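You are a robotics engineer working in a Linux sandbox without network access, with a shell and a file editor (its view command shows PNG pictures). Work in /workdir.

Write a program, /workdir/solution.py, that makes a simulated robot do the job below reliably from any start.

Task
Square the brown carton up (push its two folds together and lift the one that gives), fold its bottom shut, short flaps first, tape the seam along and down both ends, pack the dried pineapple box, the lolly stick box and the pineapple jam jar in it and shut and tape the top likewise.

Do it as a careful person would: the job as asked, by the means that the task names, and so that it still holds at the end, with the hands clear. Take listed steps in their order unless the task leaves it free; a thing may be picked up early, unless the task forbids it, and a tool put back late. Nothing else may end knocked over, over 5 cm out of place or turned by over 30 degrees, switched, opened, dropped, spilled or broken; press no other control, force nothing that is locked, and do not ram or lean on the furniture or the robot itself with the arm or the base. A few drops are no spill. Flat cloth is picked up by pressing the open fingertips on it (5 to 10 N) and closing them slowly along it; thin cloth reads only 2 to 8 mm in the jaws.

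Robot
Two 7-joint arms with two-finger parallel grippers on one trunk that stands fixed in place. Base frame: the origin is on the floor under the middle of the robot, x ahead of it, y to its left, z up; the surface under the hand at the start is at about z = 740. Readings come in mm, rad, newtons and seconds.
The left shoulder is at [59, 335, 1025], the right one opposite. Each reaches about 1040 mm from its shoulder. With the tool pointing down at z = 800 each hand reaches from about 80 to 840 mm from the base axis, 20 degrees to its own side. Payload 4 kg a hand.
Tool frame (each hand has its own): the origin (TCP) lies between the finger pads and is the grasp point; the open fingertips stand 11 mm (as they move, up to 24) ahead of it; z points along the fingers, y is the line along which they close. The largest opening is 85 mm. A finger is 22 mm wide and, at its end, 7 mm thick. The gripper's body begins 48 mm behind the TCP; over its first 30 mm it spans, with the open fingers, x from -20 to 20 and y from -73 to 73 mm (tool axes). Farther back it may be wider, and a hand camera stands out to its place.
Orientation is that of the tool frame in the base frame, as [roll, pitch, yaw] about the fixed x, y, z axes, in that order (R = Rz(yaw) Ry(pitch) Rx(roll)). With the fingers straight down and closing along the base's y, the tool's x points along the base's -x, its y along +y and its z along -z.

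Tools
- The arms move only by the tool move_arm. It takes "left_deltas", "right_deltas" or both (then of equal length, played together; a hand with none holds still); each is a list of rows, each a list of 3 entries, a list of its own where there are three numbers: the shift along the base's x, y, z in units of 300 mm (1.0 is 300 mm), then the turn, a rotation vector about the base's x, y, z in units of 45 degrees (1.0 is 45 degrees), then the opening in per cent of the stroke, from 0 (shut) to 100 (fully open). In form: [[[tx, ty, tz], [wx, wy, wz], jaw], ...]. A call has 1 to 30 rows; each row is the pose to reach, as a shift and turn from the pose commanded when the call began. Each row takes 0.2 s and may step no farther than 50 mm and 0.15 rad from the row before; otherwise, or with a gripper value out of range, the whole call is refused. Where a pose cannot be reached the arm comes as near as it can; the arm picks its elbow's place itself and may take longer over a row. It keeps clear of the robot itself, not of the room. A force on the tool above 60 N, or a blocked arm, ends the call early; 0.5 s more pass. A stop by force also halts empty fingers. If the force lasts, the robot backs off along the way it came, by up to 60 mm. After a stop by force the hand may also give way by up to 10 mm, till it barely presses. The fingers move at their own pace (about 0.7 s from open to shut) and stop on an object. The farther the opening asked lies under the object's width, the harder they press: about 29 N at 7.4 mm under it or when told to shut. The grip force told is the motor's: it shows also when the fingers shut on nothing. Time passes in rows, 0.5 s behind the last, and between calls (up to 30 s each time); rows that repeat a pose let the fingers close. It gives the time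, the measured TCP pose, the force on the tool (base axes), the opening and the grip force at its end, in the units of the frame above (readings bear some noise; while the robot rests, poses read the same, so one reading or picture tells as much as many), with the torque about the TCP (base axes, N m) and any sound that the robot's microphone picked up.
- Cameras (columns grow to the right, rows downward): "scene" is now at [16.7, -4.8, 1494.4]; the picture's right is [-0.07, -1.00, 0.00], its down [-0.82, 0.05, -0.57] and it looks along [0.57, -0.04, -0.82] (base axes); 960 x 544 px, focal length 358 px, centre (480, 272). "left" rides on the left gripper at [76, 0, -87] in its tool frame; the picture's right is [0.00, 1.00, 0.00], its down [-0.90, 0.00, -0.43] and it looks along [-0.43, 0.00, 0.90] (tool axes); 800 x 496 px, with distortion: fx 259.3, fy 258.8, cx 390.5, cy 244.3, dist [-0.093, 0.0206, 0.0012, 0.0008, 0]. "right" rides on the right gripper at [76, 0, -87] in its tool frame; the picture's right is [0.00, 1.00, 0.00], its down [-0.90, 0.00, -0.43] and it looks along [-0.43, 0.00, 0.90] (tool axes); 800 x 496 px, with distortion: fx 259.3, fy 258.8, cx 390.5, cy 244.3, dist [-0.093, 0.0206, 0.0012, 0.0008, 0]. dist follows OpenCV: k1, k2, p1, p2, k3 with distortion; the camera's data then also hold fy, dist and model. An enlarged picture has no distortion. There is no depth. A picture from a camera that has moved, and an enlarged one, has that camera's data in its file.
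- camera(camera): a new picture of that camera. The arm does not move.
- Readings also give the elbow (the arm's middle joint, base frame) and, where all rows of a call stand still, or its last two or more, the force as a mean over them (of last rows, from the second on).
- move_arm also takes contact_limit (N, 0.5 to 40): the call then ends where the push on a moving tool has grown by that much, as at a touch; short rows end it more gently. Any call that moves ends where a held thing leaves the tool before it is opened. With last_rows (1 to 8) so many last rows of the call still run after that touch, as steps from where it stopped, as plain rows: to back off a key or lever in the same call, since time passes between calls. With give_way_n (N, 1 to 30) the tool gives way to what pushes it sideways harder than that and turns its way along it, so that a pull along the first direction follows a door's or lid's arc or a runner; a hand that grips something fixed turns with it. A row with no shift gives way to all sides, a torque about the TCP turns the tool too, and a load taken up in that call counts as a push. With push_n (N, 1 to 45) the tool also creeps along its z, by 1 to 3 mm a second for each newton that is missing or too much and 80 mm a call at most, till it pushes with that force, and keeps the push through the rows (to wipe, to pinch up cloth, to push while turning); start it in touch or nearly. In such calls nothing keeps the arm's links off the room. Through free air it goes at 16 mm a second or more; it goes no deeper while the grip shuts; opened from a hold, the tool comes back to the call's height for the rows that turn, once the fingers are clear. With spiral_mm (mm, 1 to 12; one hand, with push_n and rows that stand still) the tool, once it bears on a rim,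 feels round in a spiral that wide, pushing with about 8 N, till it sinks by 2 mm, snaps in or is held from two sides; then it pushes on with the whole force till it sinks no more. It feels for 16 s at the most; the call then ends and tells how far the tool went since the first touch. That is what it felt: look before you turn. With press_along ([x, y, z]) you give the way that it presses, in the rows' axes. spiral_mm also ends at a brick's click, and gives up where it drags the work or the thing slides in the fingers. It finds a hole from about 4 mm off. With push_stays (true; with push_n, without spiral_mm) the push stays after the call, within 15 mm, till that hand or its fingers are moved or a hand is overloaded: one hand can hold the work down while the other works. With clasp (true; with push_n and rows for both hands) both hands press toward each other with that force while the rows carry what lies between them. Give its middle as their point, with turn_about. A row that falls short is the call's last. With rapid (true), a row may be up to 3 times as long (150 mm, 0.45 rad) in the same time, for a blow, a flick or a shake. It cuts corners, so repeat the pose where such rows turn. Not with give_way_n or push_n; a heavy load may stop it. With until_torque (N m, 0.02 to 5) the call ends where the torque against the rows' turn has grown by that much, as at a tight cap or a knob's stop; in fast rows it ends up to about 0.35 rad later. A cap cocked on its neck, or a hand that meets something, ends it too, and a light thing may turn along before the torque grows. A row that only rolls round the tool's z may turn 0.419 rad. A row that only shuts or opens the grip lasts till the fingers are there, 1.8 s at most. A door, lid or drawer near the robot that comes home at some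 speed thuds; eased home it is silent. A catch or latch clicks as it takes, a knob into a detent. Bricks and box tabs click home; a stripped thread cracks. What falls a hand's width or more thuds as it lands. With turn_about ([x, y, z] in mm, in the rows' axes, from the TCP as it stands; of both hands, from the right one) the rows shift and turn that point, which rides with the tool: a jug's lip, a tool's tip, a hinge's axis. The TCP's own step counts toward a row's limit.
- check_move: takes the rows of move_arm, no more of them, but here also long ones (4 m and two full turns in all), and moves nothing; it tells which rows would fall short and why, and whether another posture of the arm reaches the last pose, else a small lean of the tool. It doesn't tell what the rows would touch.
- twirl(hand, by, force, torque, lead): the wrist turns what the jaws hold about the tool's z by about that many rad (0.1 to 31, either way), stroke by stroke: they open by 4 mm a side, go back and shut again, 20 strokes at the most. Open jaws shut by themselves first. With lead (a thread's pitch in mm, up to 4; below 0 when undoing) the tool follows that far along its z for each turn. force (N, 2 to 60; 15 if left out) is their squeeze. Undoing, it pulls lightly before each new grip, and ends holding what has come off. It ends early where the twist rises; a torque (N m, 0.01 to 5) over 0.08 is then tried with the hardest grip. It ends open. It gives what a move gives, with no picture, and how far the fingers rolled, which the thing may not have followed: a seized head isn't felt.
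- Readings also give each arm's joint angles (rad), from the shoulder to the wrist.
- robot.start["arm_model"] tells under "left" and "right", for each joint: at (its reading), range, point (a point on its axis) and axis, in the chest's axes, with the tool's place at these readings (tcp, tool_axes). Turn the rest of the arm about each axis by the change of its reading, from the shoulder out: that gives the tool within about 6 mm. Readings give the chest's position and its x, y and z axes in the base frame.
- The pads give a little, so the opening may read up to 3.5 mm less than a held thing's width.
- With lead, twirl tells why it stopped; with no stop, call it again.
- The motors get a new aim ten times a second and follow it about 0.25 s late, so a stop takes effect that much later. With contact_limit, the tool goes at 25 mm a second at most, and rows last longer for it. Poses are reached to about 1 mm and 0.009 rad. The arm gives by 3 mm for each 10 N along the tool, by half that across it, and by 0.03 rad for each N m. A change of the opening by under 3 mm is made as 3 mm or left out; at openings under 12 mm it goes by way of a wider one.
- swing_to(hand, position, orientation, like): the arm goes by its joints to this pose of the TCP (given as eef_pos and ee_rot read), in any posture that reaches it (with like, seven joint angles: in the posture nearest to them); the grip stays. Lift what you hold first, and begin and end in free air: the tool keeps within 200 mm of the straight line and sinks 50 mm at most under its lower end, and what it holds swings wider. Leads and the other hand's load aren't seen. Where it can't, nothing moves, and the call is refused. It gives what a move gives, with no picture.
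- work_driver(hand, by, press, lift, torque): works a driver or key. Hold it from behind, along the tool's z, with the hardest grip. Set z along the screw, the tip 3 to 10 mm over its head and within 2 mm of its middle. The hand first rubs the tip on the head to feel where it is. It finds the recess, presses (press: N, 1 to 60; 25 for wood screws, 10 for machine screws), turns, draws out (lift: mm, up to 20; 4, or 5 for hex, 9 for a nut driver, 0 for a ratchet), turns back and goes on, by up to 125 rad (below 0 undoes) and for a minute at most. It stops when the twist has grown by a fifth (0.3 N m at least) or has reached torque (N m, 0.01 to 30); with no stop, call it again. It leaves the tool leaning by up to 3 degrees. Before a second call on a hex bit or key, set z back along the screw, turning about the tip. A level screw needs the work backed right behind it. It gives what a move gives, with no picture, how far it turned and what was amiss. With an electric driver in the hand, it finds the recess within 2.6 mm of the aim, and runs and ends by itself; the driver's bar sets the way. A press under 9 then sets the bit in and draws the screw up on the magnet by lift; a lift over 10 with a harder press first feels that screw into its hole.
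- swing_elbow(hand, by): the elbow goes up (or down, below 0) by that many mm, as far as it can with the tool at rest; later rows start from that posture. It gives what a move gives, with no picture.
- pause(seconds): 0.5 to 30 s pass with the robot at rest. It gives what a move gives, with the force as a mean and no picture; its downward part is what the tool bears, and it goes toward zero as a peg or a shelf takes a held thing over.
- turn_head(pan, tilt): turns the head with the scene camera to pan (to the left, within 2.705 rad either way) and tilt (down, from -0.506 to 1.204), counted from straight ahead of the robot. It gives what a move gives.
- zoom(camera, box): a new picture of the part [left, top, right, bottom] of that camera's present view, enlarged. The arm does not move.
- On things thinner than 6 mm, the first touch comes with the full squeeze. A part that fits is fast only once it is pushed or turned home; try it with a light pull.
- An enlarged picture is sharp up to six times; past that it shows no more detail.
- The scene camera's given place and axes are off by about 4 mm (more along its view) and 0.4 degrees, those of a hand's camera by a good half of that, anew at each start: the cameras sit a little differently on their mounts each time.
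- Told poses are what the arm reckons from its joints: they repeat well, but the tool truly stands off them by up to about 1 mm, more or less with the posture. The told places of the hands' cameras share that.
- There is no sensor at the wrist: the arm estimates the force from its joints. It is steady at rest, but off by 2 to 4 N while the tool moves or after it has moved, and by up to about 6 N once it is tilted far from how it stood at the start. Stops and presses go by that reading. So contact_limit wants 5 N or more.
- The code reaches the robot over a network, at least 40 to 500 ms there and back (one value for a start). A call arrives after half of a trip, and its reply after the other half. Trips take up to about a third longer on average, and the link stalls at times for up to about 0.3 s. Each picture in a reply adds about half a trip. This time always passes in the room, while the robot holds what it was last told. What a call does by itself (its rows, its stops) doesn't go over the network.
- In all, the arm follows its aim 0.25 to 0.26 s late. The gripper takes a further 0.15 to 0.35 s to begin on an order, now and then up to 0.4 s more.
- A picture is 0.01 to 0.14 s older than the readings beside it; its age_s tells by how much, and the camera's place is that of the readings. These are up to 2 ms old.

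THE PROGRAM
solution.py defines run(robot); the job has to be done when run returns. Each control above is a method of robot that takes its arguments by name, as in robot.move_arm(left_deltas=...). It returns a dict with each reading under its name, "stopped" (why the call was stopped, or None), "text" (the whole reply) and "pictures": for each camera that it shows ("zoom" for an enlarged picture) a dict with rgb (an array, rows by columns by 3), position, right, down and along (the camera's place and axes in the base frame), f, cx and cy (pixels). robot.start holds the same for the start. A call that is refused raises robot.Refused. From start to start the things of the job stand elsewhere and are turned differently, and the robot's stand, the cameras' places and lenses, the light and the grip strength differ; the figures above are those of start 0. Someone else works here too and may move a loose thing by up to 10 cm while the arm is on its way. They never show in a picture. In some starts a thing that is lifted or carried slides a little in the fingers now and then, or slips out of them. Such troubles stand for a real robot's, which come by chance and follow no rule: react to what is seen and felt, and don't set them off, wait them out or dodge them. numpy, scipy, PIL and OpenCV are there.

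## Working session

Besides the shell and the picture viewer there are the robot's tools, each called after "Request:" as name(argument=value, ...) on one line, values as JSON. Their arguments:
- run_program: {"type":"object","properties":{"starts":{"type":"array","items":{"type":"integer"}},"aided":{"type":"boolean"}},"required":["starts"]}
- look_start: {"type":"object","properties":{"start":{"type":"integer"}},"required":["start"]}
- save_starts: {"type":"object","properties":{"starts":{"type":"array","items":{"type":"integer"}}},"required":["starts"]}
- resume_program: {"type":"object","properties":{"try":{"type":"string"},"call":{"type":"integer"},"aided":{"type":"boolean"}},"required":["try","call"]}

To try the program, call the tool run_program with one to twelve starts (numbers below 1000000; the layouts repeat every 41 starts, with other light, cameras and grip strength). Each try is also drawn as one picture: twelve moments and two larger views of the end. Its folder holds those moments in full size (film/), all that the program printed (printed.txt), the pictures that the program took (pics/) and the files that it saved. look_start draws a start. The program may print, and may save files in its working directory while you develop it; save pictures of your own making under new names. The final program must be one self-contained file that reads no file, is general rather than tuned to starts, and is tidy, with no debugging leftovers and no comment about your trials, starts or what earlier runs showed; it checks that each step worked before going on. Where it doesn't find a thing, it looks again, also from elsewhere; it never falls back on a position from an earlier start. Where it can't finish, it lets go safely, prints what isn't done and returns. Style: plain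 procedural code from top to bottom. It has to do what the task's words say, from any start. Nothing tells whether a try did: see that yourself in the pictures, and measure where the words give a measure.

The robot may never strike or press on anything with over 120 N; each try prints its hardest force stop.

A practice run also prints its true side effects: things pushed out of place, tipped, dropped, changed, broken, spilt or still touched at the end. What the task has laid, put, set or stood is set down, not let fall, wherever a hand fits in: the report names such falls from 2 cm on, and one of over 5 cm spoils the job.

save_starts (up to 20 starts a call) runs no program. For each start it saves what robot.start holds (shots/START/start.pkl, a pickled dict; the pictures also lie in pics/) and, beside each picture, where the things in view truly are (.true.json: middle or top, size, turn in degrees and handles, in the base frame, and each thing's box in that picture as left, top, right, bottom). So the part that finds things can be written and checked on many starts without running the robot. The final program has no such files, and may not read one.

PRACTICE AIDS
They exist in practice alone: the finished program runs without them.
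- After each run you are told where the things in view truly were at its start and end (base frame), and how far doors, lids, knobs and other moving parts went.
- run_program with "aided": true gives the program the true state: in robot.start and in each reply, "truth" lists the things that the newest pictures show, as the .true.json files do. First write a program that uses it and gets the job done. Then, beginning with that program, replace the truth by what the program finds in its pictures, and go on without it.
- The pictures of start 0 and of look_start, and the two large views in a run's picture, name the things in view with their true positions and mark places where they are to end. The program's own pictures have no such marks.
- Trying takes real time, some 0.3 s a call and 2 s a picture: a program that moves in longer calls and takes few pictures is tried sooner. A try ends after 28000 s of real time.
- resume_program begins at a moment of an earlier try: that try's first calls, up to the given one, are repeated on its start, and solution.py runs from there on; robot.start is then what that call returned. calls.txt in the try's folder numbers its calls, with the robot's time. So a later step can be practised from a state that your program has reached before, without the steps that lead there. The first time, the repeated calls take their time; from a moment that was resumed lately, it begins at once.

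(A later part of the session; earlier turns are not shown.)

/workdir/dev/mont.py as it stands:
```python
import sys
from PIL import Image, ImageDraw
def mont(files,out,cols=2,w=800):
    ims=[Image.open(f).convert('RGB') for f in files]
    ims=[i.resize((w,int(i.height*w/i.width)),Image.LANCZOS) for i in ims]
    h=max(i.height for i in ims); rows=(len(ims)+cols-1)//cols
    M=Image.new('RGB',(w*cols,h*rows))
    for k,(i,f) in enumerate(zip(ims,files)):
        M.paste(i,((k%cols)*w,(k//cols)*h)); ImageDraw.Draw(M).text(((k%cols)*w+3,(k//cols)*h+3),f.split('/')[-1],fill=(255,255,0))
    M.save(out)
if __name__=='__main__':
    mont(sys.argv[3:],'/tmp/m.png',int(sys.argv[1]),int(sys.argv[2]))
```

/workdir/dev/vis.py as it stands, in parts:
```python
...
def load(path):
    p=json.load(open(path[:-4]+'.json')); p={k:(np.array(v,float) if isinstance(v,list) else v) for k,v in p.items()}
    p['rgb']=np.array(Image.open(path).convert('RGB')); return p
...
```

Request:
resume_program(try="029_start38", call=92, aided=true)

```text
start 38: the program ran to its end; ended at 272 s after 38 calls; force stops 0; side effects: order gun is still touched; picture: runs/039_start38/film.png
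truly, at the start (base frame, mm): brown carton middle [451.0, -170.0, 742.0], turned -90.0 degrees; dried pineapple box middle [455.0, 149.0, 764.0], turned 103.0 degrees; brown carton inside top [408.0, -170.0, 823.0], turned -90.0 degrees; lolly stick box middle [538.0, 168.0, 759.0], turned 103.0 degrees; pineapple jam jar middle [377.0, 132.0, 774.0], turned 103.0 degrees; teal goods tray middle [460.0, 150.0, 745.0], turned 103.0 degrees; brown carton back wall middle [451.0, -330.0, 751.0], turned to 178.0 degrees (shut 90.0, open 0.0); brown carton back top flap middle [539.0, -330.0, 751.0], turned to 0.0 degrees (shut 90.0, open 0.0); brown carton back bottom flap middle [362.0, -330.0, 751.0], turned to 0.0 degrees (shut 90.0, open 0.0); brown carton left wall middle [451.0, -140.0, 748.0], turned to 2.0 degrees (shut 90.0, open 0.0); brown carton front top flap middle [539.0, -170.0, 742.0], turned to 0.0 degrees (shut 90.0, open 0.0); brown carton left top flap middle [535.0, -140.0, 748.0], turned to 0.0 degrees (shut 90.0, open 0.0); brown carton front bottom flap middle [362.0, -170.0, 742.0], turned to 0.0 degrees (shut 90.0, open 0.0); brown carton left bottom flap middle [366.0, -140.0, 748.0], turned to 0.0 degrees (shut 90.0, open 0.0); carton leaflet middle [810.0, -250.0, 873.0], turned -90.0 degrees; red tape gun middle [460.0, -590.0, 769.0], turned 10.0 degrees
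truly, at the end (base frame, mm): brown carton middle [348.0, -192.0, 869.0], turned -96.0 degrees; dried pineapple box middle [455.0, 149.0, 764.0], turned 103.0 degrees; brown carton inside top [430.0, -201.0, 911.0], turned -96.0 degrees; lolly stick box middle [538.0, 168.0, 759.0], turned 103.0 degrees; pineapple jam jar middle [377.0, 132.0, 774.0], turned 103.0 degrees; brown carton left bottom flap middle [435.0, -134.0, 913.0], turned to 90.0 degrees (shut 90.0, open 0.0); brown carton front bottom flap middle [389.0, -197.0, 917.0], turned to 90.3 degrees (shut 90.0, open 0.0); brown carton back bottom flap middle [470.0, -212.0, 917.0], turned to 90.3 degrees (shut 90.0, open 0.0); brown carton left wall middle [442.0, -93.0, 869.0], turned to 87.6 degrees (shut 90.0, open 0.0); red tape gun middle [285.0, -448.0, 1088.0], turned 82.0 degrees; brown carton back wall middle [510.0, -217.0, 869.0], turned to 92.4 degrees (shut 90.0, open 0.0); brown carton right bottom flap middle [423.0, -275.0, 913.0], turned to 90.0 degrees (shut 90.0, open 0.0); brown carton left top flap middle [442.0, -93.0, 784.0], turned to -0.0 degrees (shut 90.0, open 0.0); brown carton right wall middle [417.0, -316.0, 869.0], turned to 87.6 degrees (shut 90.0, open 0.0); brown carton front top flap middle [349.0, -192.0, 780.0], turned to 1.1 degrees (shut 90.0, open 0.0); brown carton back top flap middle [509.0, -217.0, 780.0], turned to 1.0 degrees (shut 90.0, open 0.0)
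truly, parts that move: brown carton back wall turns from 90 (shut) to 0 (open) degrees: 178 at the start, 92.4 to 178 on the way, 92.4 at the end; brown carton back top flap turns from 90 (shut) to 0 (open) degrees: 0 at the start, 0 to 1.9 on the way, 1 at the end; brown carton back bottom flap turns from 90 (shut) to 0 (open) degrees: 0 at the start, 0 to 90.3 on the way, 90.3 at the end; brown carton left wall turns from 90 (shut) to 0 (open) degrees: 2 at the start, 2 to 87.6 on the way, 87.6 at the end; brown carton front top flap turns from 90 (shut) to 0 (open) degrees: 0 at the start, 0 to 1.2 on the way, 1.1 at the end; brown carton left top flap turns from 90 (shut) to 0 (open) degrees: 0 at the start, 0 to 0 on the way, -0 at the end; brown carton front bottom flap turns from 90 (shut) to 0 (open) degrees: 0 at the start, 0 to 90.3 on the way, 90.3 at the end; brown carton left bottom flap turns from 90 (shut) to 0 (open) degrees: 0 at the start, 0 to 90 on the way, 90 at the end
-1.  0.] ['heard: rip'] 
(60, 8, 82) 226.3 roller [50.2 -1.6 10.9] th 80.3 grip [-131.2  -16.1   -0.8] F [-3.1  2.2  5.6] o 22.1 box [ 1. -1.  0.] ['heard: rip'] 
(80, 8, 82) 227.7 roller [70.3 -1.4 10.9] th 80.3 grip [-131.5  -16.2   -0.6] F [-3.5  1.5  5.7] o 22.1 box [ 1. -1.  0.] ['heard: rip'] 
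(106, 8, 82) 229.5 roller [96.2  0.8 10.9] th 80.3 grip [-131.3  -15.8   -0.2] F [-2.9  1.   4.9] o 22.1 box [ 1. -1.  0.] ['heard: rip'] 
(112, 14, 82) 230.6 roller [105.9  -1.8  12.1] th 80.9 grip [-131.7  -15.9   -0.4] F [-1.8  0.8 -4.3] o 22.1 box [ 1. -1.  0.]  
(126, 14, 50) 239.3 roller [126.9  -0.1  12.8] th 50.6 grip [-130.9  -16.6    0.1] F [-1.   1.9 -3.7] o 22.1 box [ 1. -1.  0.]  
(131, 0, 20) 247.1 roller [130.   -0.8  -1.9] th 20.3 grip [-131.5  -15.9   -0.4] F [-1.6  4.2 -2.6] o 22.1 box [ 1. -1.  0.]  
(131, -6, 5) 250.9 roller [128.1  -1.1  -7.4] th 5.2 grip [-131.8  -15.9   -0.9] F [-1.8  3.  -2.9] o 22.1 box [ 1. -1.  0.] ['heard: rip'] 
(126, -6, 5) 251.8 roller [128.5   0.3 -13.3] th 6.4 grip [-131.4  -16.7    0.2] F [ 3.1  3.2 -2.1] o 22.4 box [ 1. -1.  0.]  
(122, -6, 5) 252.6 roller [128.1  -1.  -16.6] th 7.0 grip [-130.9  -16.5   -0.8] F [ 6.3  2.8 -2.6] o 22.7 box [1. 0. 1.]  
(119, -6, 5) 253.4 roller [129.    2.6 -27.3] th 9.4 grip [-130.4  -17.4    0.5] F [ 6.3  2.6 -2.4] o 24.4 box [2. 0. 1.] ['heard: rip'] 
(119, -16, 5) 254.5 roller [128.2   2.8 -33.9] th 8.8 grip [-130.3  -16.4    0.5] F [ 7.6  2.3 -1.9] o 24.4 box [2. 0. 0.]  
(119, -26, 5) 255.5 roller [128.1   3.6 -43.9] th 8.8 grip [-130.5  -16.1    0.3] F [ 8.   2.2 -0.7] o 24.9 box [1. 0. 0.] ['heard: rip'] 
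(119, -36, 5) 256.5 roller [127.9   2.  -56.3] th 9.4 grip [-130.4  -16.5   -1. ] F [ 5.6  2.8 -1.2] o 24.9 box [ 1. -1.  0.]  
(119, -46, 5) 257.6 roller [127.9   2.1 -66.3] th 9.4 grip [-130.5  -16.9   -0.7] F [ 7.2  1.8 -0.1] o 24.9 box [ 1. -1.  0.]  
(119, -56, 5) 258.6 roller [127.9   3.5 -76.3] th 9.4 grip [-130.4  -16.6    0.5] F [ 7.9  2.7 -1.3] o 24.9 box [ 1. -1.  0.]  
(119, -70, 5) 259.8 roller [128.7   3.4 -92.6] th 10.0 grip [-130.3  -17.6    0.4] F [ 6.3  2.3 -1. ] o 24.9 box [ 1. -1.  0.]  
[-1.358, 1.187, -0.241, 1.349, -0.728, 1.787, 1.031]
off 265.4 roller [211.8   3.8 -59. ] th 48.3 grip [-130.4  -17.1    0.9] F [-0.7  1.6 -3.1] o 24.9 box [ 1. -1.  0.]  
left off t269.7 c[348.0, -192.0, 869.0] yaw-96.0 tilt90 z[821.0, 917.0] bbf:90 fbf:90 lbf:90 lw:88 rbf:90 |l [ 439.9 -112.7 1006.4] F[-1.5  1.9 -3.3] |r [ 396.5 -513.1 1223.6] F[ 2.4  0.6 -3.8]
```

```bash
cd /workdir && head -11 runs/039_start38/printed.txt | cut -c1-175; tail -4 runs/039_start38/calls.txt | tr '\n' ';'; python3 dev/mont.py 2 640 $(ls runs/039_start38/pics/*left.png | tail -2) $(ls runs/039_start38/pics/*right.png | tail -1) $(ls runs/039_start38/pics/*zoom.png | tail -1)
```

```text
hold t212.7 c[348.0, -192.0, 869.0] yaw-96.0 tilt90 z[821.0, 917.0] bbf:90 fbf:90 lbf:90 lw:88 rbf:90 |l [ 441.  -114.4  932.1] F[-1.7  4.1 19.4] |r [ 484.3 -602.  1115.3] F[ 
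[0.265, 0.74, -0.187, 1.836, 1.698, -0.92, -0.663]
before t212.7 grip@ [-127.5  -16.3   -0.2] ang 108.6 dv -0.1 low 864.0 F [ 1.4  1.3 -4.4] T [-0.21, 0.46, -0.27] o 22.1 20.8 
a t215.8 grip@ [-127.2  -15.4   -1.4] ang 110.9 dv 0.4 low 955.0 F [ 0.5  0.3 -6.1] T [-0.11, -0.04, 0.08] o 22.1 20.5 
b t218.0 grip@ [-131.2  -16.6    0. ] ang 109.8 dv -0.2 low 945.0 F [ 1.8 -0.7 -3.6] T [0.0, 0.2, 0.2] o 22.1 20.5 
over 219.2 roller [-21.   -3.1  28.9] th 77.7 grip [-131.7  -16.3   -0.8] F [ 0.9  1.4 -3.4] o 22.1 box [ 1. -1.  0.]  
(-18, 8, 78) 221.0 roller [-18.9  -0.4  11. ] th 78.2 grip [-131.3  -17.2   -0.1] F [1.  0.9 3.9] o 22.1 box [ 1. -1.  0.] ['heard: rip'] 
(0, 8, 78) 222.4 roller [-7.2 -1.1 11.6] th 76.8 grip [-130.9  -16.1   -0.4] F [-1.9  1.1  3.5] o 22.1 box [ 1. -1.  0.]  
(20, 8, 80) 223.7 roller [12.3 -0.  11.3] th 79.0 grip [-130.9  -16.7    0. ] F [-1.9  2.4  3.6] o 22.1 box [ 1. -1.  0.] ['heard: rip'] 
(40, 8, 82) 224.9 roller [30.1 -1.7 10.9] th 80.3 grip [-131.5  -16.2   -0.8] F [-3.9  1.9  5.1] o 22.1 box [ 1. -1.  0.] ['heard: rip'] 
(60, 8, 82) 226.3 roller [50.2 -1.6 10.9] th 80.3 grip [-131.2  -16.1   -0.8] F [-3.1  2.2  5.6] o 22.1 box [ 1. -1.  0.] ['heard: rip'] 
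127 270.0 s camera;128 271.5 s move_arm;129 271.6 s camera;130 271.8 s zoom;
```

View /tmp/m.png

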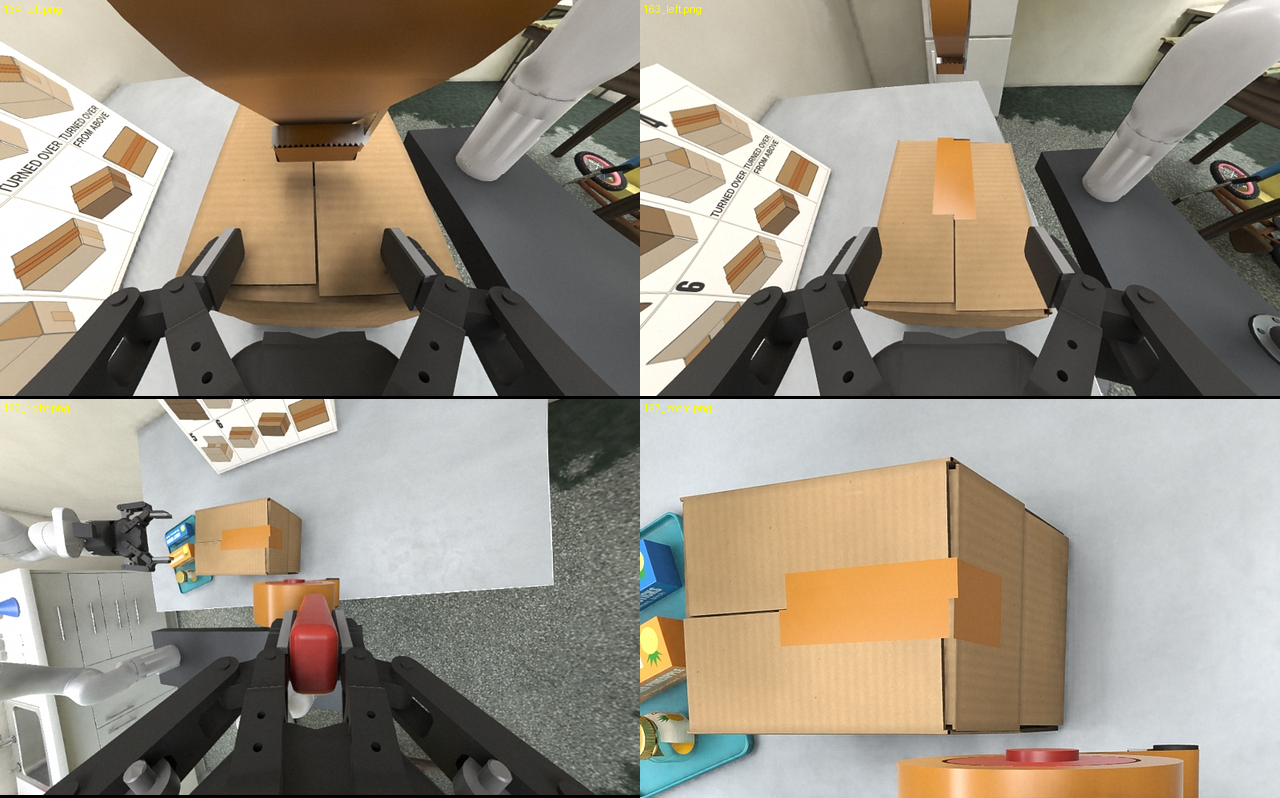

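```bash
cd /workdir
cat dev/layouts.py | head -30; python3 - <<'E'
import sys; sys.path.insert(0,'/workdir/dev')
import numpy as np, json, glob, math
def things(k):
    T={}
    for f in glob.glob(f'/workdir/shots/{k}/pics/*.true.json'):
        d=json.load(open(f)); d=d if isinstance(d,list) else d['things']
        for t in d: T[t['name']]=t
    return T
for k in range(41):
    T=things(k); g=lambda n:(np.round(T[n]['centre'][:2]).astype(int).tolist(),int(T[n]['yaw'])) if n in T else None
    print(k,g('brown carton'),g('teal goods tray'),g('red tape gun'),g('carton leaflet'))
E
```

```text
import json,numpy as np
def rect(t,size=None):
    a=np.radians(t['yaw']); u=np.array([np.cos(a),np.sin(a)]); v=np.array([-u[1],u[0]]); s=size or t['size']; c=np.array(t['centre'][:2])
    return np.array([c+u*i*s[0]/2+v*j*s[1]/2 for i in(-1,1) for j in(-1,1)])
def things(k):
    T={}
    for c in ('scene','left','right'):
        T.update({t['name']:t for t in json.load(open(f'/workdir/shots/{k}/pics/000_{c}.true.json'))['things']})
    return T
if __name__=='__main__':
  for k in range(41):
    T=things(k); c=T['brown carton']; g=T.get('red tape gun'); t=T['teal goods tray']; l=T.get('carton leaflet'); I=lambda t:(int(t['centre'][0]),int(t['centre'][1]),int(t['yaw']))
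    print(k,'c',*I(c),'|t',*I(t),int(rect(t)[:,1].min()),'|g',*(I(g)+(int(rect(g)[:,1].max()),) if g else ''),'|l',*(I(l) if l else ''))
0 ([475, -175], -84) ([588, 130], -166) ([455, -505], -9) ([815, -288], -99)
1 ([496, -42], -99) ([574, 242], 130) ([469, -438], -2) ([810, -150], -90)
2 ([445, -242], -87) ([610, 124], 161) None ([819, -329], -86)
3 ([450, -184], -100) ([588, 153], 82) ([477, -572], -1) ([815, -261], -94)
4 ([452, -191], -102) ([538, 182], 69) ([493, -582], -6) ([816, -288], -82)
5 ([383, -141], -107) ([498, 133], -89) ([427, -586], 21) ([761, -200], -89)
6 ([412, -158], -68) ([381, 162], -143) None ([761, -130], -91)
7 ([420, -42], -104) ([492, 262], -125) ([436, -408], 5) ([763, -142], -96)
8 ([440, -177], -116) ([501, 125], 141) ([441, -595], 5) ([766, -244], -90)
9 ([420, -25], -78) ([386, 273], 50) None None
10 ([450, -170], -69) ([414, 127], -46) ([406, -589], 10) ([759, -314], -89)
11 ([510, -240], -127) ([526, 182], -160) None ([812, -262], -89)
12 ([417, -217], -80) ([546, 108], -30) ([447, -650], -3) ([760, -305], -85)
13 ([400, -220], -90) ([407, 43], -109) ([410, -640], 10) ([760, -300], -90)
14 ([439, -129], -79) ([431, 165], -46) ([494, -504], 5) ([814, -252], -87)
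15 ([485, -117], -90) ([489, 173], -99) ([519, -517], -1) None
16 ([460, -205], -87) ([517, 130], -48) ([498, -574], 20) ([816, -245], -92)
17 ([389, -179], -87) ([337, 98], -7) ([442, -532], 8) ([759, -279], -94)
18 ([427, -37], -80) ([419, 267], 159) None ([765, -138], -90)
19 ([406, -38], -105) ([377, 256], 9) None ([760, -52], -98)
20 ([468, -145], -95) ([507, 193], 56) ([451, -510], 18) ([819, -190], -86)
21 ([432, -72], -110) ([368, 202], 104) ([386, -520], 9) ([766, -72], -104)
22 ([442, -102], -88) ([482, 208], -105) ([439, -468], 25) ([760, -278], -77)
23 ([542, -2], -104) ([621, 256], -94) ([545, -377], -13) ([861, -89], -90)
24 ([514, -124], -107) ([529, 222], -24) ([525, -519], -2) ([863, -204], -96)
25 ([415, -173], -120) ([516, 188], -144) ([424, -560], -16) ([769, -257], -94)
26 ([471, -138], -127) ([423, 134], 105) None ([810, -301], -96)
27 ([450, -119], -68) ([567, 159], 101) None ([763, -259], -88)
28 ([418, -148], -81) ([516, 210], -86) ([448, -575], 32) ([762, -144], -101)
29 ([503, -13], -113) ([497, 325], -151) ([549, -421], 31) None
30 ([503, -144], -113) ([464, 174], 142) ([489, -621], 25) ([811, -226], -81)
31 ([509, -174], -112) ([611, 124], -158) ([537, -527], 2) None
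32 ([447, -170], -80) ([457, 181], 68) ([435, -569], 7) ([810, -249], -96)
33 ([505, -119], -82) ([542, 149], -4) ([473, -511], 25) ([810, -213], -96)
34 ([469, -222], -97) ([497, 69], -152) ([493, -583], 18) ([815, -276], -96)
35 ([472, -58], -123) ([454, 224], 92) ([483, -507], -8) ([814, -218], -101)
36 ([513, -82], -112) ([528, 156], -95) None None
37 ([475, -83], -81) ([583, 203], 113) ([468, -544], -5) ([814, -212], -92)
38 ([451, -170], -90) ([460, 150], 103) ([460, -590], 10) ([810, -250], -90)
39 ([455, -23], -110) ([451, 273], -28) ([401, -387], 6) ([759, -157], -95)
40 ([392, -122], -51) ([518, 176], 63) ([432, -537], 24) ([764, -257], -77)
```

```bash
cd /workdir && ls -la . dev
```

```text
.:
total 52
drwxr-xr-x  8 agent agent  4096 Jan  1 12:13 .
drwxr-xr-x 22 root  root   4096 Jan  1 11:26 ..
drwxr-xr-x  2 agent agent  4096 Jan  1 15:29 __pycache__
drwxr-xr-x  2 agent agent  4096 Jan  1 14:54 dev
drwxr-xr-x  2 agent agent  4096 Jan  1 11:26 pics
drwxr-xr-x 38 agent agent  4096 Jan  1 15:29 runs
drwxr-xr-x 46 agent agent  4096 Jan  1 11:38 shots
-rw-r--r--  1 agent agent 11814 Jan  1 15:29 solution.py
drwxr-xr-x  3 agent agent  4096 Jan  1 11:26 start0

dev:
total 108
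drwxr-xr-x 2 agent agent 4096 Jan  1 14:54 .
drwxr-xr-x 8 agent agent 4096 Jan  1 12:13 ..
-rw-r--r-- 1 agent agent 1858 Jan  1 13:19 c.py
-rw-r--r-- 1 agent agent  742 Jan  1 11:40 e1.py
-rw-r--r-- 1 agent agent 1358 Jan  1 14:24 e10.py
-rw-r--r-- 1 agent agent 1239 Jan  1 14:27 e11.py
-rw-r--r-- 1 agent agent 1368 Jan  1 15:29 e12.py
-rw-r--r-- 1 agent agent 2895 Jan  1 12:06 e2.py
-rw-r--r-- 1 agent agent 3497 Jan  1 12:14 e3.py
-rw-r--r-- 1 agent agent 1077 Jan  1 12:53 e4.py
-rw-r--r-- 1 agent agent 1474 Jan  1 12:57 e5.py
-rw-r--r-- 1 agent agent 1001 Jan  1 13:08 e6.py
-rw-r--r-- 1 agent agent 1525 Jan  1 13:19 e7.py
-rw-r--r-- 1 agent agent  463 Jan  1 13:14 e8.py
-rw-r--r-- 1 agent agent  112 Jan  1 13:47 e9.py
-rw-r--r-- 1 agent agent 1989 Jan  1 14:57 g.py
-rw-r--r-- 1 agent agent 1526 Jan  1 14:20 k2.py
-rw-r--r-- 1 agent agent 1120 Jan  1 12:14 kin.py
-rw-r--r-- 1 agent agent  816 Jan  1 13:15 layouts.py
-rw-r--r-- 1 agent agent 6160 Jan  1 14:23 lib0.py
-rwxr-xr-x 1 agent agent  118 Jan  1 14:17 mk.sh
-rw-r--r-- 1 agent agent 2261 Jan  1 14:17 mock.py
-rw-r--r-- 1 agent agent  598 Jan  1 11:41 mont.py
-rw-r--r-- 1 agent agent 2895 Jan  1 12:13 square_v1.py
-rw-r--r-- 1 agent agent  439 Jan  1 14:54 st.py
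-rw-r--r-- 1 agent agent 1819 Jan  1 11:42 vis.py
```

```bash
cd /workdir && cat dev/lib0.py dev/c.py dev/g.py dev/st.py dev/k2.py
```

```text
import numpy as np, json, math
from scipy.spatial.transform import Rotation as Rot
np.set_printoptions(precision=1, suppress=True, linewidth=200)
S = {}
def unit(v):
    v=np.asarray(v,float); return v/np.linalg.norm(v)
def rot(axis,deg): return Rot.from_rotvec(unit(axis)*math.radians(deg)).as_matrix()
def frame(z,x=None,y=None):
    z=unit(z)
    if x is not None:
        x=unit(np.asarray(x,float)-z*np.dot(x,z)); y=np.cross(z,x)
    else:
        y=unit(np.asarray(y,float)-z*np.dot(y,z)); x=np.cross(y,z)
    return np.column_stack([x,y,z])
def meas(h):
    r=S['last']; return np.array(r[h+'_eef_pos'],float), Rot.from_euler('xyz',r[h+'_ee_rot']).as_matrix()
def force(h): return np.array(S['last'][h+'_wrist_force'],float)
def init(robot,jaw=None):
    S['robot']=Tap(robot); S['last']=robot.start if 'left_eef_pos' in robot.start else S['robot'].pause(seconds=.5); S['cmd']={}; S['jaw']={}
    for h in ('left','right'):
        S['cmd'][h]=meas(h); S['jaw'][h]=min(100,S['last'][h+'_opening']/0.85)
    if jaw: S['jaw'].update(jaw)
def sync(h): S['cmd'][h]=meas(h)
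def truth(name=None,r=None):
    T=S.setdefault('T',{})
    return T if name is None else T.get(name)
class Tap:
    def __init__(s,r): s.r=r; s.start=r.start; s.Refused=r.Refused; s.note(r.start)
    def note(s,r):
        S.setdefault('T',{}).update({t['name']:t for t in r.get('truth',[])}); S['fresh']=[t['name'] for t in r.get('truth',[])]
        return r
    def __getattr__(s,n): return lambda **k:s.note(getattr(s.r,n)(**k))
def dense(p0,R0,j0,way,n=None):
    out=[]
    for k,(p,R,j) in enumerate(way):
        rv=Rot.from_matrix(R@R0.T).as_rotvec()
        m=n[k]
        for i in range(1,m+1):
            t=i/m; out.append((p0+(p-p0)*t,Rot.from_rotvec(rv*t).as_matrix()@R0,j))
        p0,R0=p,R
    return out
def move(step=40.,ang=0.13,**kw):
    ways={}
    for h in ('left','right'):
        w=kw.pop(h,None)
        if w is None: continue
        if isinstance(w,tuple): w=[w]
        p0,R0=S['cmd'][h]; j0=S['jaw'][h]; ww=[]
        for e in w:
            e=list(e)+[None]*(3-len(e))
            p0=p0 if e[0] is None else np.asarray(e[0],float); R0=R0 if e[1] is None else e[1]; j0=j0 if e[2] is None else e[2]
            ww.append((p0,R0,j0))
        ways[h]=ww
    L=max(len(w) for w in ways.values())
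    for w in ways.values(): w+= [w[-1]]*(L-len(w))
    n=[1]*L
    for h,w in ways.items():
        p0,R0=S['cmd'][h]
        for k,(p,R,j) in enumerate(w):
            n[k]=max(n[k],math.ceil(np.linalg.norm(p-p0)/step-1e-6),math.ceil(Rot.from_matrix(R@R0.T).magnitude()/ang-1e-6)); p0,R0=p,R
    D={h:dense(*S['cmd'][h],S['jaw'][h],w,n) for h,w in ways.items()}
    N=sum(n); a=0
    while a<N:
        args={}
        for h,d in D.items():
            p0,R0=S['cmd'][h]
            args[h+'_deltas']=[[((p-p0)/300).tolist(),(Rot.from_matrix(R@R0.T).as_rotvec()/(math.pi/4)).tolist(),float(j)] for p,R,j in d[a:a+30]]
        r=S['robot'].move_arm(**args,**kw); S['last']=r
        if 'out of reach' in r['text']: print(extra(r),[r[h+'_joint angles'] for h in D]); raise Done
        if r['stopped']:
            print('  STOP',r['stopped'][:200])
            for h in D: sync(h)
            if 'held thing' in r['stopped'] and not S.get('carry'):
                k=int(r['stopped'].split('row ')[1].split()[0].strip(':'))
                a+=k-1
                if all(np.linalg.norm(d[a][0]-S['cmd'][h][0])<49 and Rot.from_matrix(d[a][1]@S['cmd'][h][1].T).magnitude()<0.149 for h,d in D.items()): continue
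            for h,d in D.items(): S['jaw'][h]=d[min(a,N-1)][2]
            break
        for h,d in D.items():
            p,R,j=d[a:a+30][-1]; S['cmd'][h]=(p,R); S['jaw'][h]=j
            pm,Rm=meas(h)
            if any(k in kw for k in ('push_n','give_way_n')): sync(h)
            elif np.linalg.norm(pm-p)>8+0.7*np.linalg.norm(force(h)) or Rot.from_matrix(R@Rm.T).magnitude()>0.08:
                print('  OFF',h,pm-p,round(Rot.from_matrix(R@Rm.T).magnitude(),3),force(h),extra(r))
        a+=30
    return r
def extra(r):
    return [l for l in r['text'].split('\n') if not l.startswith(('clock','left_','right_','chest','head','left joints','right joints','stopped','stops so'))]
def swing(h,p,R,like=None):
    kw={} if like is None else {'like':[float(x) for x in like]}
    r=S['robot'].swing_to(hand=h,position=[float(x) for x in p],orientation=Rot.from_matrix(R).as_euler('xyz').tolist(),**kw)
    S['last']=r; S['cmd'][h]=(np.asarray(p,float),R)
    if r['stopped']: print('  STOP',r['stopped']); sync(h)
    return r
def cam(c):
    r=S['robot'].camera(camera=c); S['shot']=r; return r['pictures'][c]
def zoom(c,box):
    r=S['robot'].zoom(camera=c,box=[int(b) for b in box]); S['shot']=r; return r['pictures']['zoom']
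def rep(tag=''):
    r=S['last']
    print(tag,'t',r['clock'],*[f"| {h[0]} {np.array(r[h+'_eef_pos'])} F{np.array(r[h+'_wrist_force'])} o{r[h+'_opening']}" for h in ('left','right')],extra(r) or '')
DOWN=frame([0,0,-1],x=[-1,0,0])
CAMP=np.array([76,0,-87.]); CAMZ=np.array([-0.43,0,0.903])
def look_pose(target,dirn,dist,xhint):
    "tool pose whose camera looks along dirn at target"
    C=frame(dirn,x=xhint); R=C@frame(CAMZ,x=[1,0,0]).T
    return np.asarray(target,float)-unit(dirn)*dist-R@CAMP,R
def cs(tag=''):
    T=truth(); o=[]
    c=T.get('brown carton')
    if c: o.append(f"c{c['centre']} yaw{c['yaw']} tilt{c['tilt']} z{c['foot_top_z']}")
    for n,t in sorted(T.items()):
        if 'now' in t and abs(t['now'])>1.5 and n.split()[2:] not in (['back','wall'],['right','wall']):
            w=n.split()[2:]; o.append(''.join(x[0] for x in w)+f":{t['now']:.0f}")
    r=S['last']
    print(tag,f"t{r['clock']}",' '.join(o),*[f"|{h[0]} {np.array(r[h+'_eef_pos'])} F{np.array(r[h+'_wrist_force'])}" for h in ('left','right')],extra(r) or '')
Z=np.array([0,0,1.])
def phi(): return truth('brown carton left wall')['now']
def sind(a): return math.sin(math.radians(a))
def cosd(a): return math.cos(math.radians(a))
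def tip(w): return 24.3-57*(1-math.sqrt(1-((w/2-5.8)/57)**2))
up=lambda P,h:(P[0]+Z*h,)+tuple(P[1:])
class Done(Exception): pass
def run(robot):
    try: main(robot)
    except Done: cam('scene')
def box():
    T=truth(); c=T['brown carton']; a=math.radians(c['yaw']); ex=np.array([math.cos(a),math.sin(a),0]); ey=np.cross(Z,ex)
    P=np.array(c['centre'],float); i=np.array(T['brown carton back wall' if 'brown carton back wall' in T else 'brown carton back bottom flap']['centre'],float)
    if (i-P)@ey<0: ex,ey=-ex,-ey
    c=P+ey*82; 
    if ex[1]>0: ex,ey=-ex,-ey
    return c,ex,ey
def flap_pose(H,out,a,r,t,gap=0,jaw=0):
    d=-out*sind(a)+Z*cosd(a); n=out*cosd(a)+Z*sind(a)
    z=-out*sind(t)-Z*cosd(t); R=frame(z,x=out)
    k=np.clip((a-(90-t))/15,-1,1)
    corner=H+d*r+n*(1.75+gap)
    return corner-R[:,0]*11*k-z*24.3,R,jaw
def hold_pose(P,ex,ey,psi,lean=48,w=85):
    l=-ey*cosd(psi)-ex*sind(psi); z=-l*sind(lean)-Z*cosd(lean); R=frame(z,x=Z)
    return P-z*tip(w)+R[:,0]*11,R,w/.85
def long_pose(c,ex,ey,sg,a,gap=0,r=55):
    out=sg*ey; d=-out*sind(a)+Z*cosd(a); n=out*cosd(a)+Z*sind(a)
    z=unit(-out*.4-ex*sg*.4-Z); R=frame(z,x=ey)
    corner=c+out*82+Z*48+d*r+n*(1.75+gap)
    k=np.clip(R[:,0]@n*4,-1,1); m=np.clip(R[:,1]@n*4,-1,1)
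    return corner+R[:,0]*11*k+R[:,1]*6*m-z*24.3,R,0
def near_pose(c,ex,ey,a,r=63,gap=0,at=0):
    d=ey*sind(a)+Z*cosd(a); n=-ey*cosd(a)+Z*sind(a); P=c-ey*82+Z*48+d*r+n*(1.75+gap)+ex*at
    p,R,j=hold_pose(np.zeros(3),ex,ey,35); f=R[:,1]*np.sign(R[:,1]@ey)
    k=np.clip(R[:,0]@n*4,-1,1)
    return P-f*(46+3.5*cosd(a))-R[:,2]*tip(85)+R[:,0]*11*k,R,j
def far_pose(c,ex,ey,a,gap=0,r=55,at=55):
    p,R,j=long_pose(c,ex,ey,1,a,gap,r); return p+ex*at,R,j
def edge_press(c,ex,ey,sg,a,dz=0):
    out=sg*ey; d=-out*sind(a)+Z*cosd(a); n=out*cosd(a)+Z*sind(a)
    z=-sg*ex*sind(38)-Z*cosd(38); R=frame(z,x=ey); lo=R[:,1]*np.sign(-R[:,1][2])
    P=c+out*82+Z*48+d*82+n*1.75*sind(a)+sg*ex*40
    P=P+out*np.interp(a,[0,45,90],[0,3,22])-Z*np.interp(a,[0,20,45,70,90],[7,7,5,7,7])+Z*dz
    return P-z*24.3-lo*6.5,R,0
def gun_now():
    g=gun_truth(); p,R=meas('right'); c=np.array(g['centre']); v=R[:,1]*S['vs']
    d=unit(c-np.array(g['handles'][0])); w=unit(np.cross(d,v)); u=rot(w,-10.0)@d; return c,np.column_stack([u,np.cross(w,u),w]),math.degrees(math.asin(u@v))
def gs(tag):
    r=S['last']; c,G,dv=gun_now(); p,R=meas('right')
    print(tag,f"t{r['clock']}",'grip@',G.T@(p-c),'ang',round(math.degrees(math.atan2(G[:,0]@R[:,2],G[:,0]@R[:,0])),1),'dv',round(dv,1),'low',S['gun']['foot_top_z'][0],'F',np.array(r['right_wrist_force']),'T',r['right_wrist_torque'],'o',r['right_opening'],r['right_grip_force'],str(extra(r) or '')[:200])
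def zat(P,half=90,c='scene'):
    p=cam(c); d=np.asarray(P,float)-p['position']
    u=p['cx']+p['f']*(d@np.array(p['right']))/(d@np.array(p['along'])); v=p['cy']+p['f']*(d@np.array(p['down']))/(d@np.array(p['along']))
    return zoom(c,[u-half,v-half*.567,u+half,v+half*.567])
def hold():
    c,G,_=gun_now(); p,R=meas('right'); S['gt']=G.T@(p-c); S['gR']=G.T@R
def gun_pose(roller,s,th):
    u=-(s*cosd(th)+Z*sind(th)); w=np.cross(Z,s); G=np.column_stack([u,np.cross(w,u),w])
    return np.asarray(roller,float)+G@(S['gt']-[142,-50,0]),G@S['gR']
def take_gun():
    g=gun_truth(); a=math.radians(g['yaw']); u=np.array([math.cos(a),math.sin(a),0]); v=np.cross(Z,u); S['vs']=-1
    p=np.array(g['centre'])-105*u-16*v+Z*18; R=frame(-Z,x=u)
    swing('right',p+Z*120,R); move(right=(p,R,60),step=20)
    move(right=(None,None,0)); S['gunheld']=1; gs('grip')
    N=p+u*255-Z*47
    arc=lambda a:(N+rot(v,a)@(p-N),R)
    move(right=[arc(a) for a in (10,20,30,40,50)],step=15); gs('50')
    move(right=(S['cmd']['right'][0]+Z*150,rot(v,-21)@R),step=12); gs('lift')
    S['last']=S['robot'].pause(seconds=1); gs('hang')
    move(right=(None,R)); gs('vert')

def gun_truth():
    g=truth('red tape gun') or dict(centre=[460,-590,769],yaw=10,handles=[[371,-623,769]],foot_top_z=[740,798])
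    if 'red tape gun' not in S['fresh']: print('(stale gun)')
    S['gun']=g; return g
def st(tag):
    c,ex,ey=S['box']; cg,GG,_=gun_now(); ro=cg+GG@[142,-50,0]; c2,ex2,ey2=box(); r=S['last']; T=truth()
    print(tag,r['clock'],'roller',np.array([ex2,ey2,Z])@(ro-c2-Z*49.75),'th',round(math.degrees(math.atan2(-GG[2,0],-GG[:,0]@ex)),1),'grip',GG.T@(meas('right')[0]-cg),'F',np.array([ex,ey,Z])@force('right'),'o',r['right_opening'],'box',c2-c,str(extra(r) or '')[:150],[n for n in T if 'tape' in n and 'gun' not in n] or '')
LIM=np.array([3.054,2.199,3.054,2.531,3.054,2.042,3.054])
SH={'left':np.array([60,335,1024.7]),'right':np.array([60,-335,1024.7])}
SGN={'left':np.array([-1,1,1,1,1,1,1]),'right':np.array([1,1,-1,1,-1,1,-1])}
def postures(h,p,R,sw=np.radians(np.arange(-100,101,5)),flip=1):
    "joint angles for each swivel of the elbow (0 = highest, + = to the robot's left)"
    W=p-R[:,2]*309.5-SH[h]; d=np.linalg.norm(W); a=W/d; L1,L2=420.8,314.3
    cs_=np.clip((L1*L1+d*d-L2*L2)/(2*L1*d),-1,1); n1=unit(Z-a*a[2]); n2=np.cross(n1,a)
    U=a*cs_+math.sqrt(1-cs_**2)*(np.cos(sw)[:,None]*n1+np.sin(sw)[:,None]*n2); E=U*L1
    F=W-E; F/=np.linalg.norm(F,axis=1)[:,None]
    Y=np.cross(np.cos(sw)[:,None]*n1+np.sin(sw)[:,None]*n2,a)
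    a1=np.arctan2(U[:,1],U[:,0]); a2=np.arccos(U[:,2]); y1=np.stack([-np.sin(a1),np.cos(a1),0*a1],1)
    dot=lambda A,B:(A*B).sum(-1)
    a3=np.arctan2(dot(np.cross(y1,Y),U),dot(y1,Y)); a4=np.arccos(np.clip(dot(U,F),-1,1))
    z=R[:,2]; Y2=np.cross(F,z)*flip; Y2/=np.linalg.norm(Y2,axis=1)[:,None]
    a5=np.arctan2(dot(np.cross(Y,Y2),F),dot(Y,Y2)); a6=flip*np.arccos(np.clip(F@z,-1,1)); a7=np.arctan2(np.cross(Y2,-R[:,1])@z,Y2@-R[:,1])
    q=np.stack([a1,a2,a3,a4,a5,a6,a7],1)*SGN[h]
    return q,np.minimum((LIM-abs(q)).min(1),(728-d)/100),E+SH[h],d
def feas(h,p,R,flip=1):
    sw=np.arange(-100,101,5); q,m,E,d=postures(h,p,R,flip=flip); k=m.argmax(); ok=sw[m>0.03]
    return f"d{d:.0f} m{m[k]:.2f} sw{(ok.min(),ok.max()) if len(ok) else None} q@{sw[k]} {np.round(q[k],1).tolist()}".replace('np.int64','')
```

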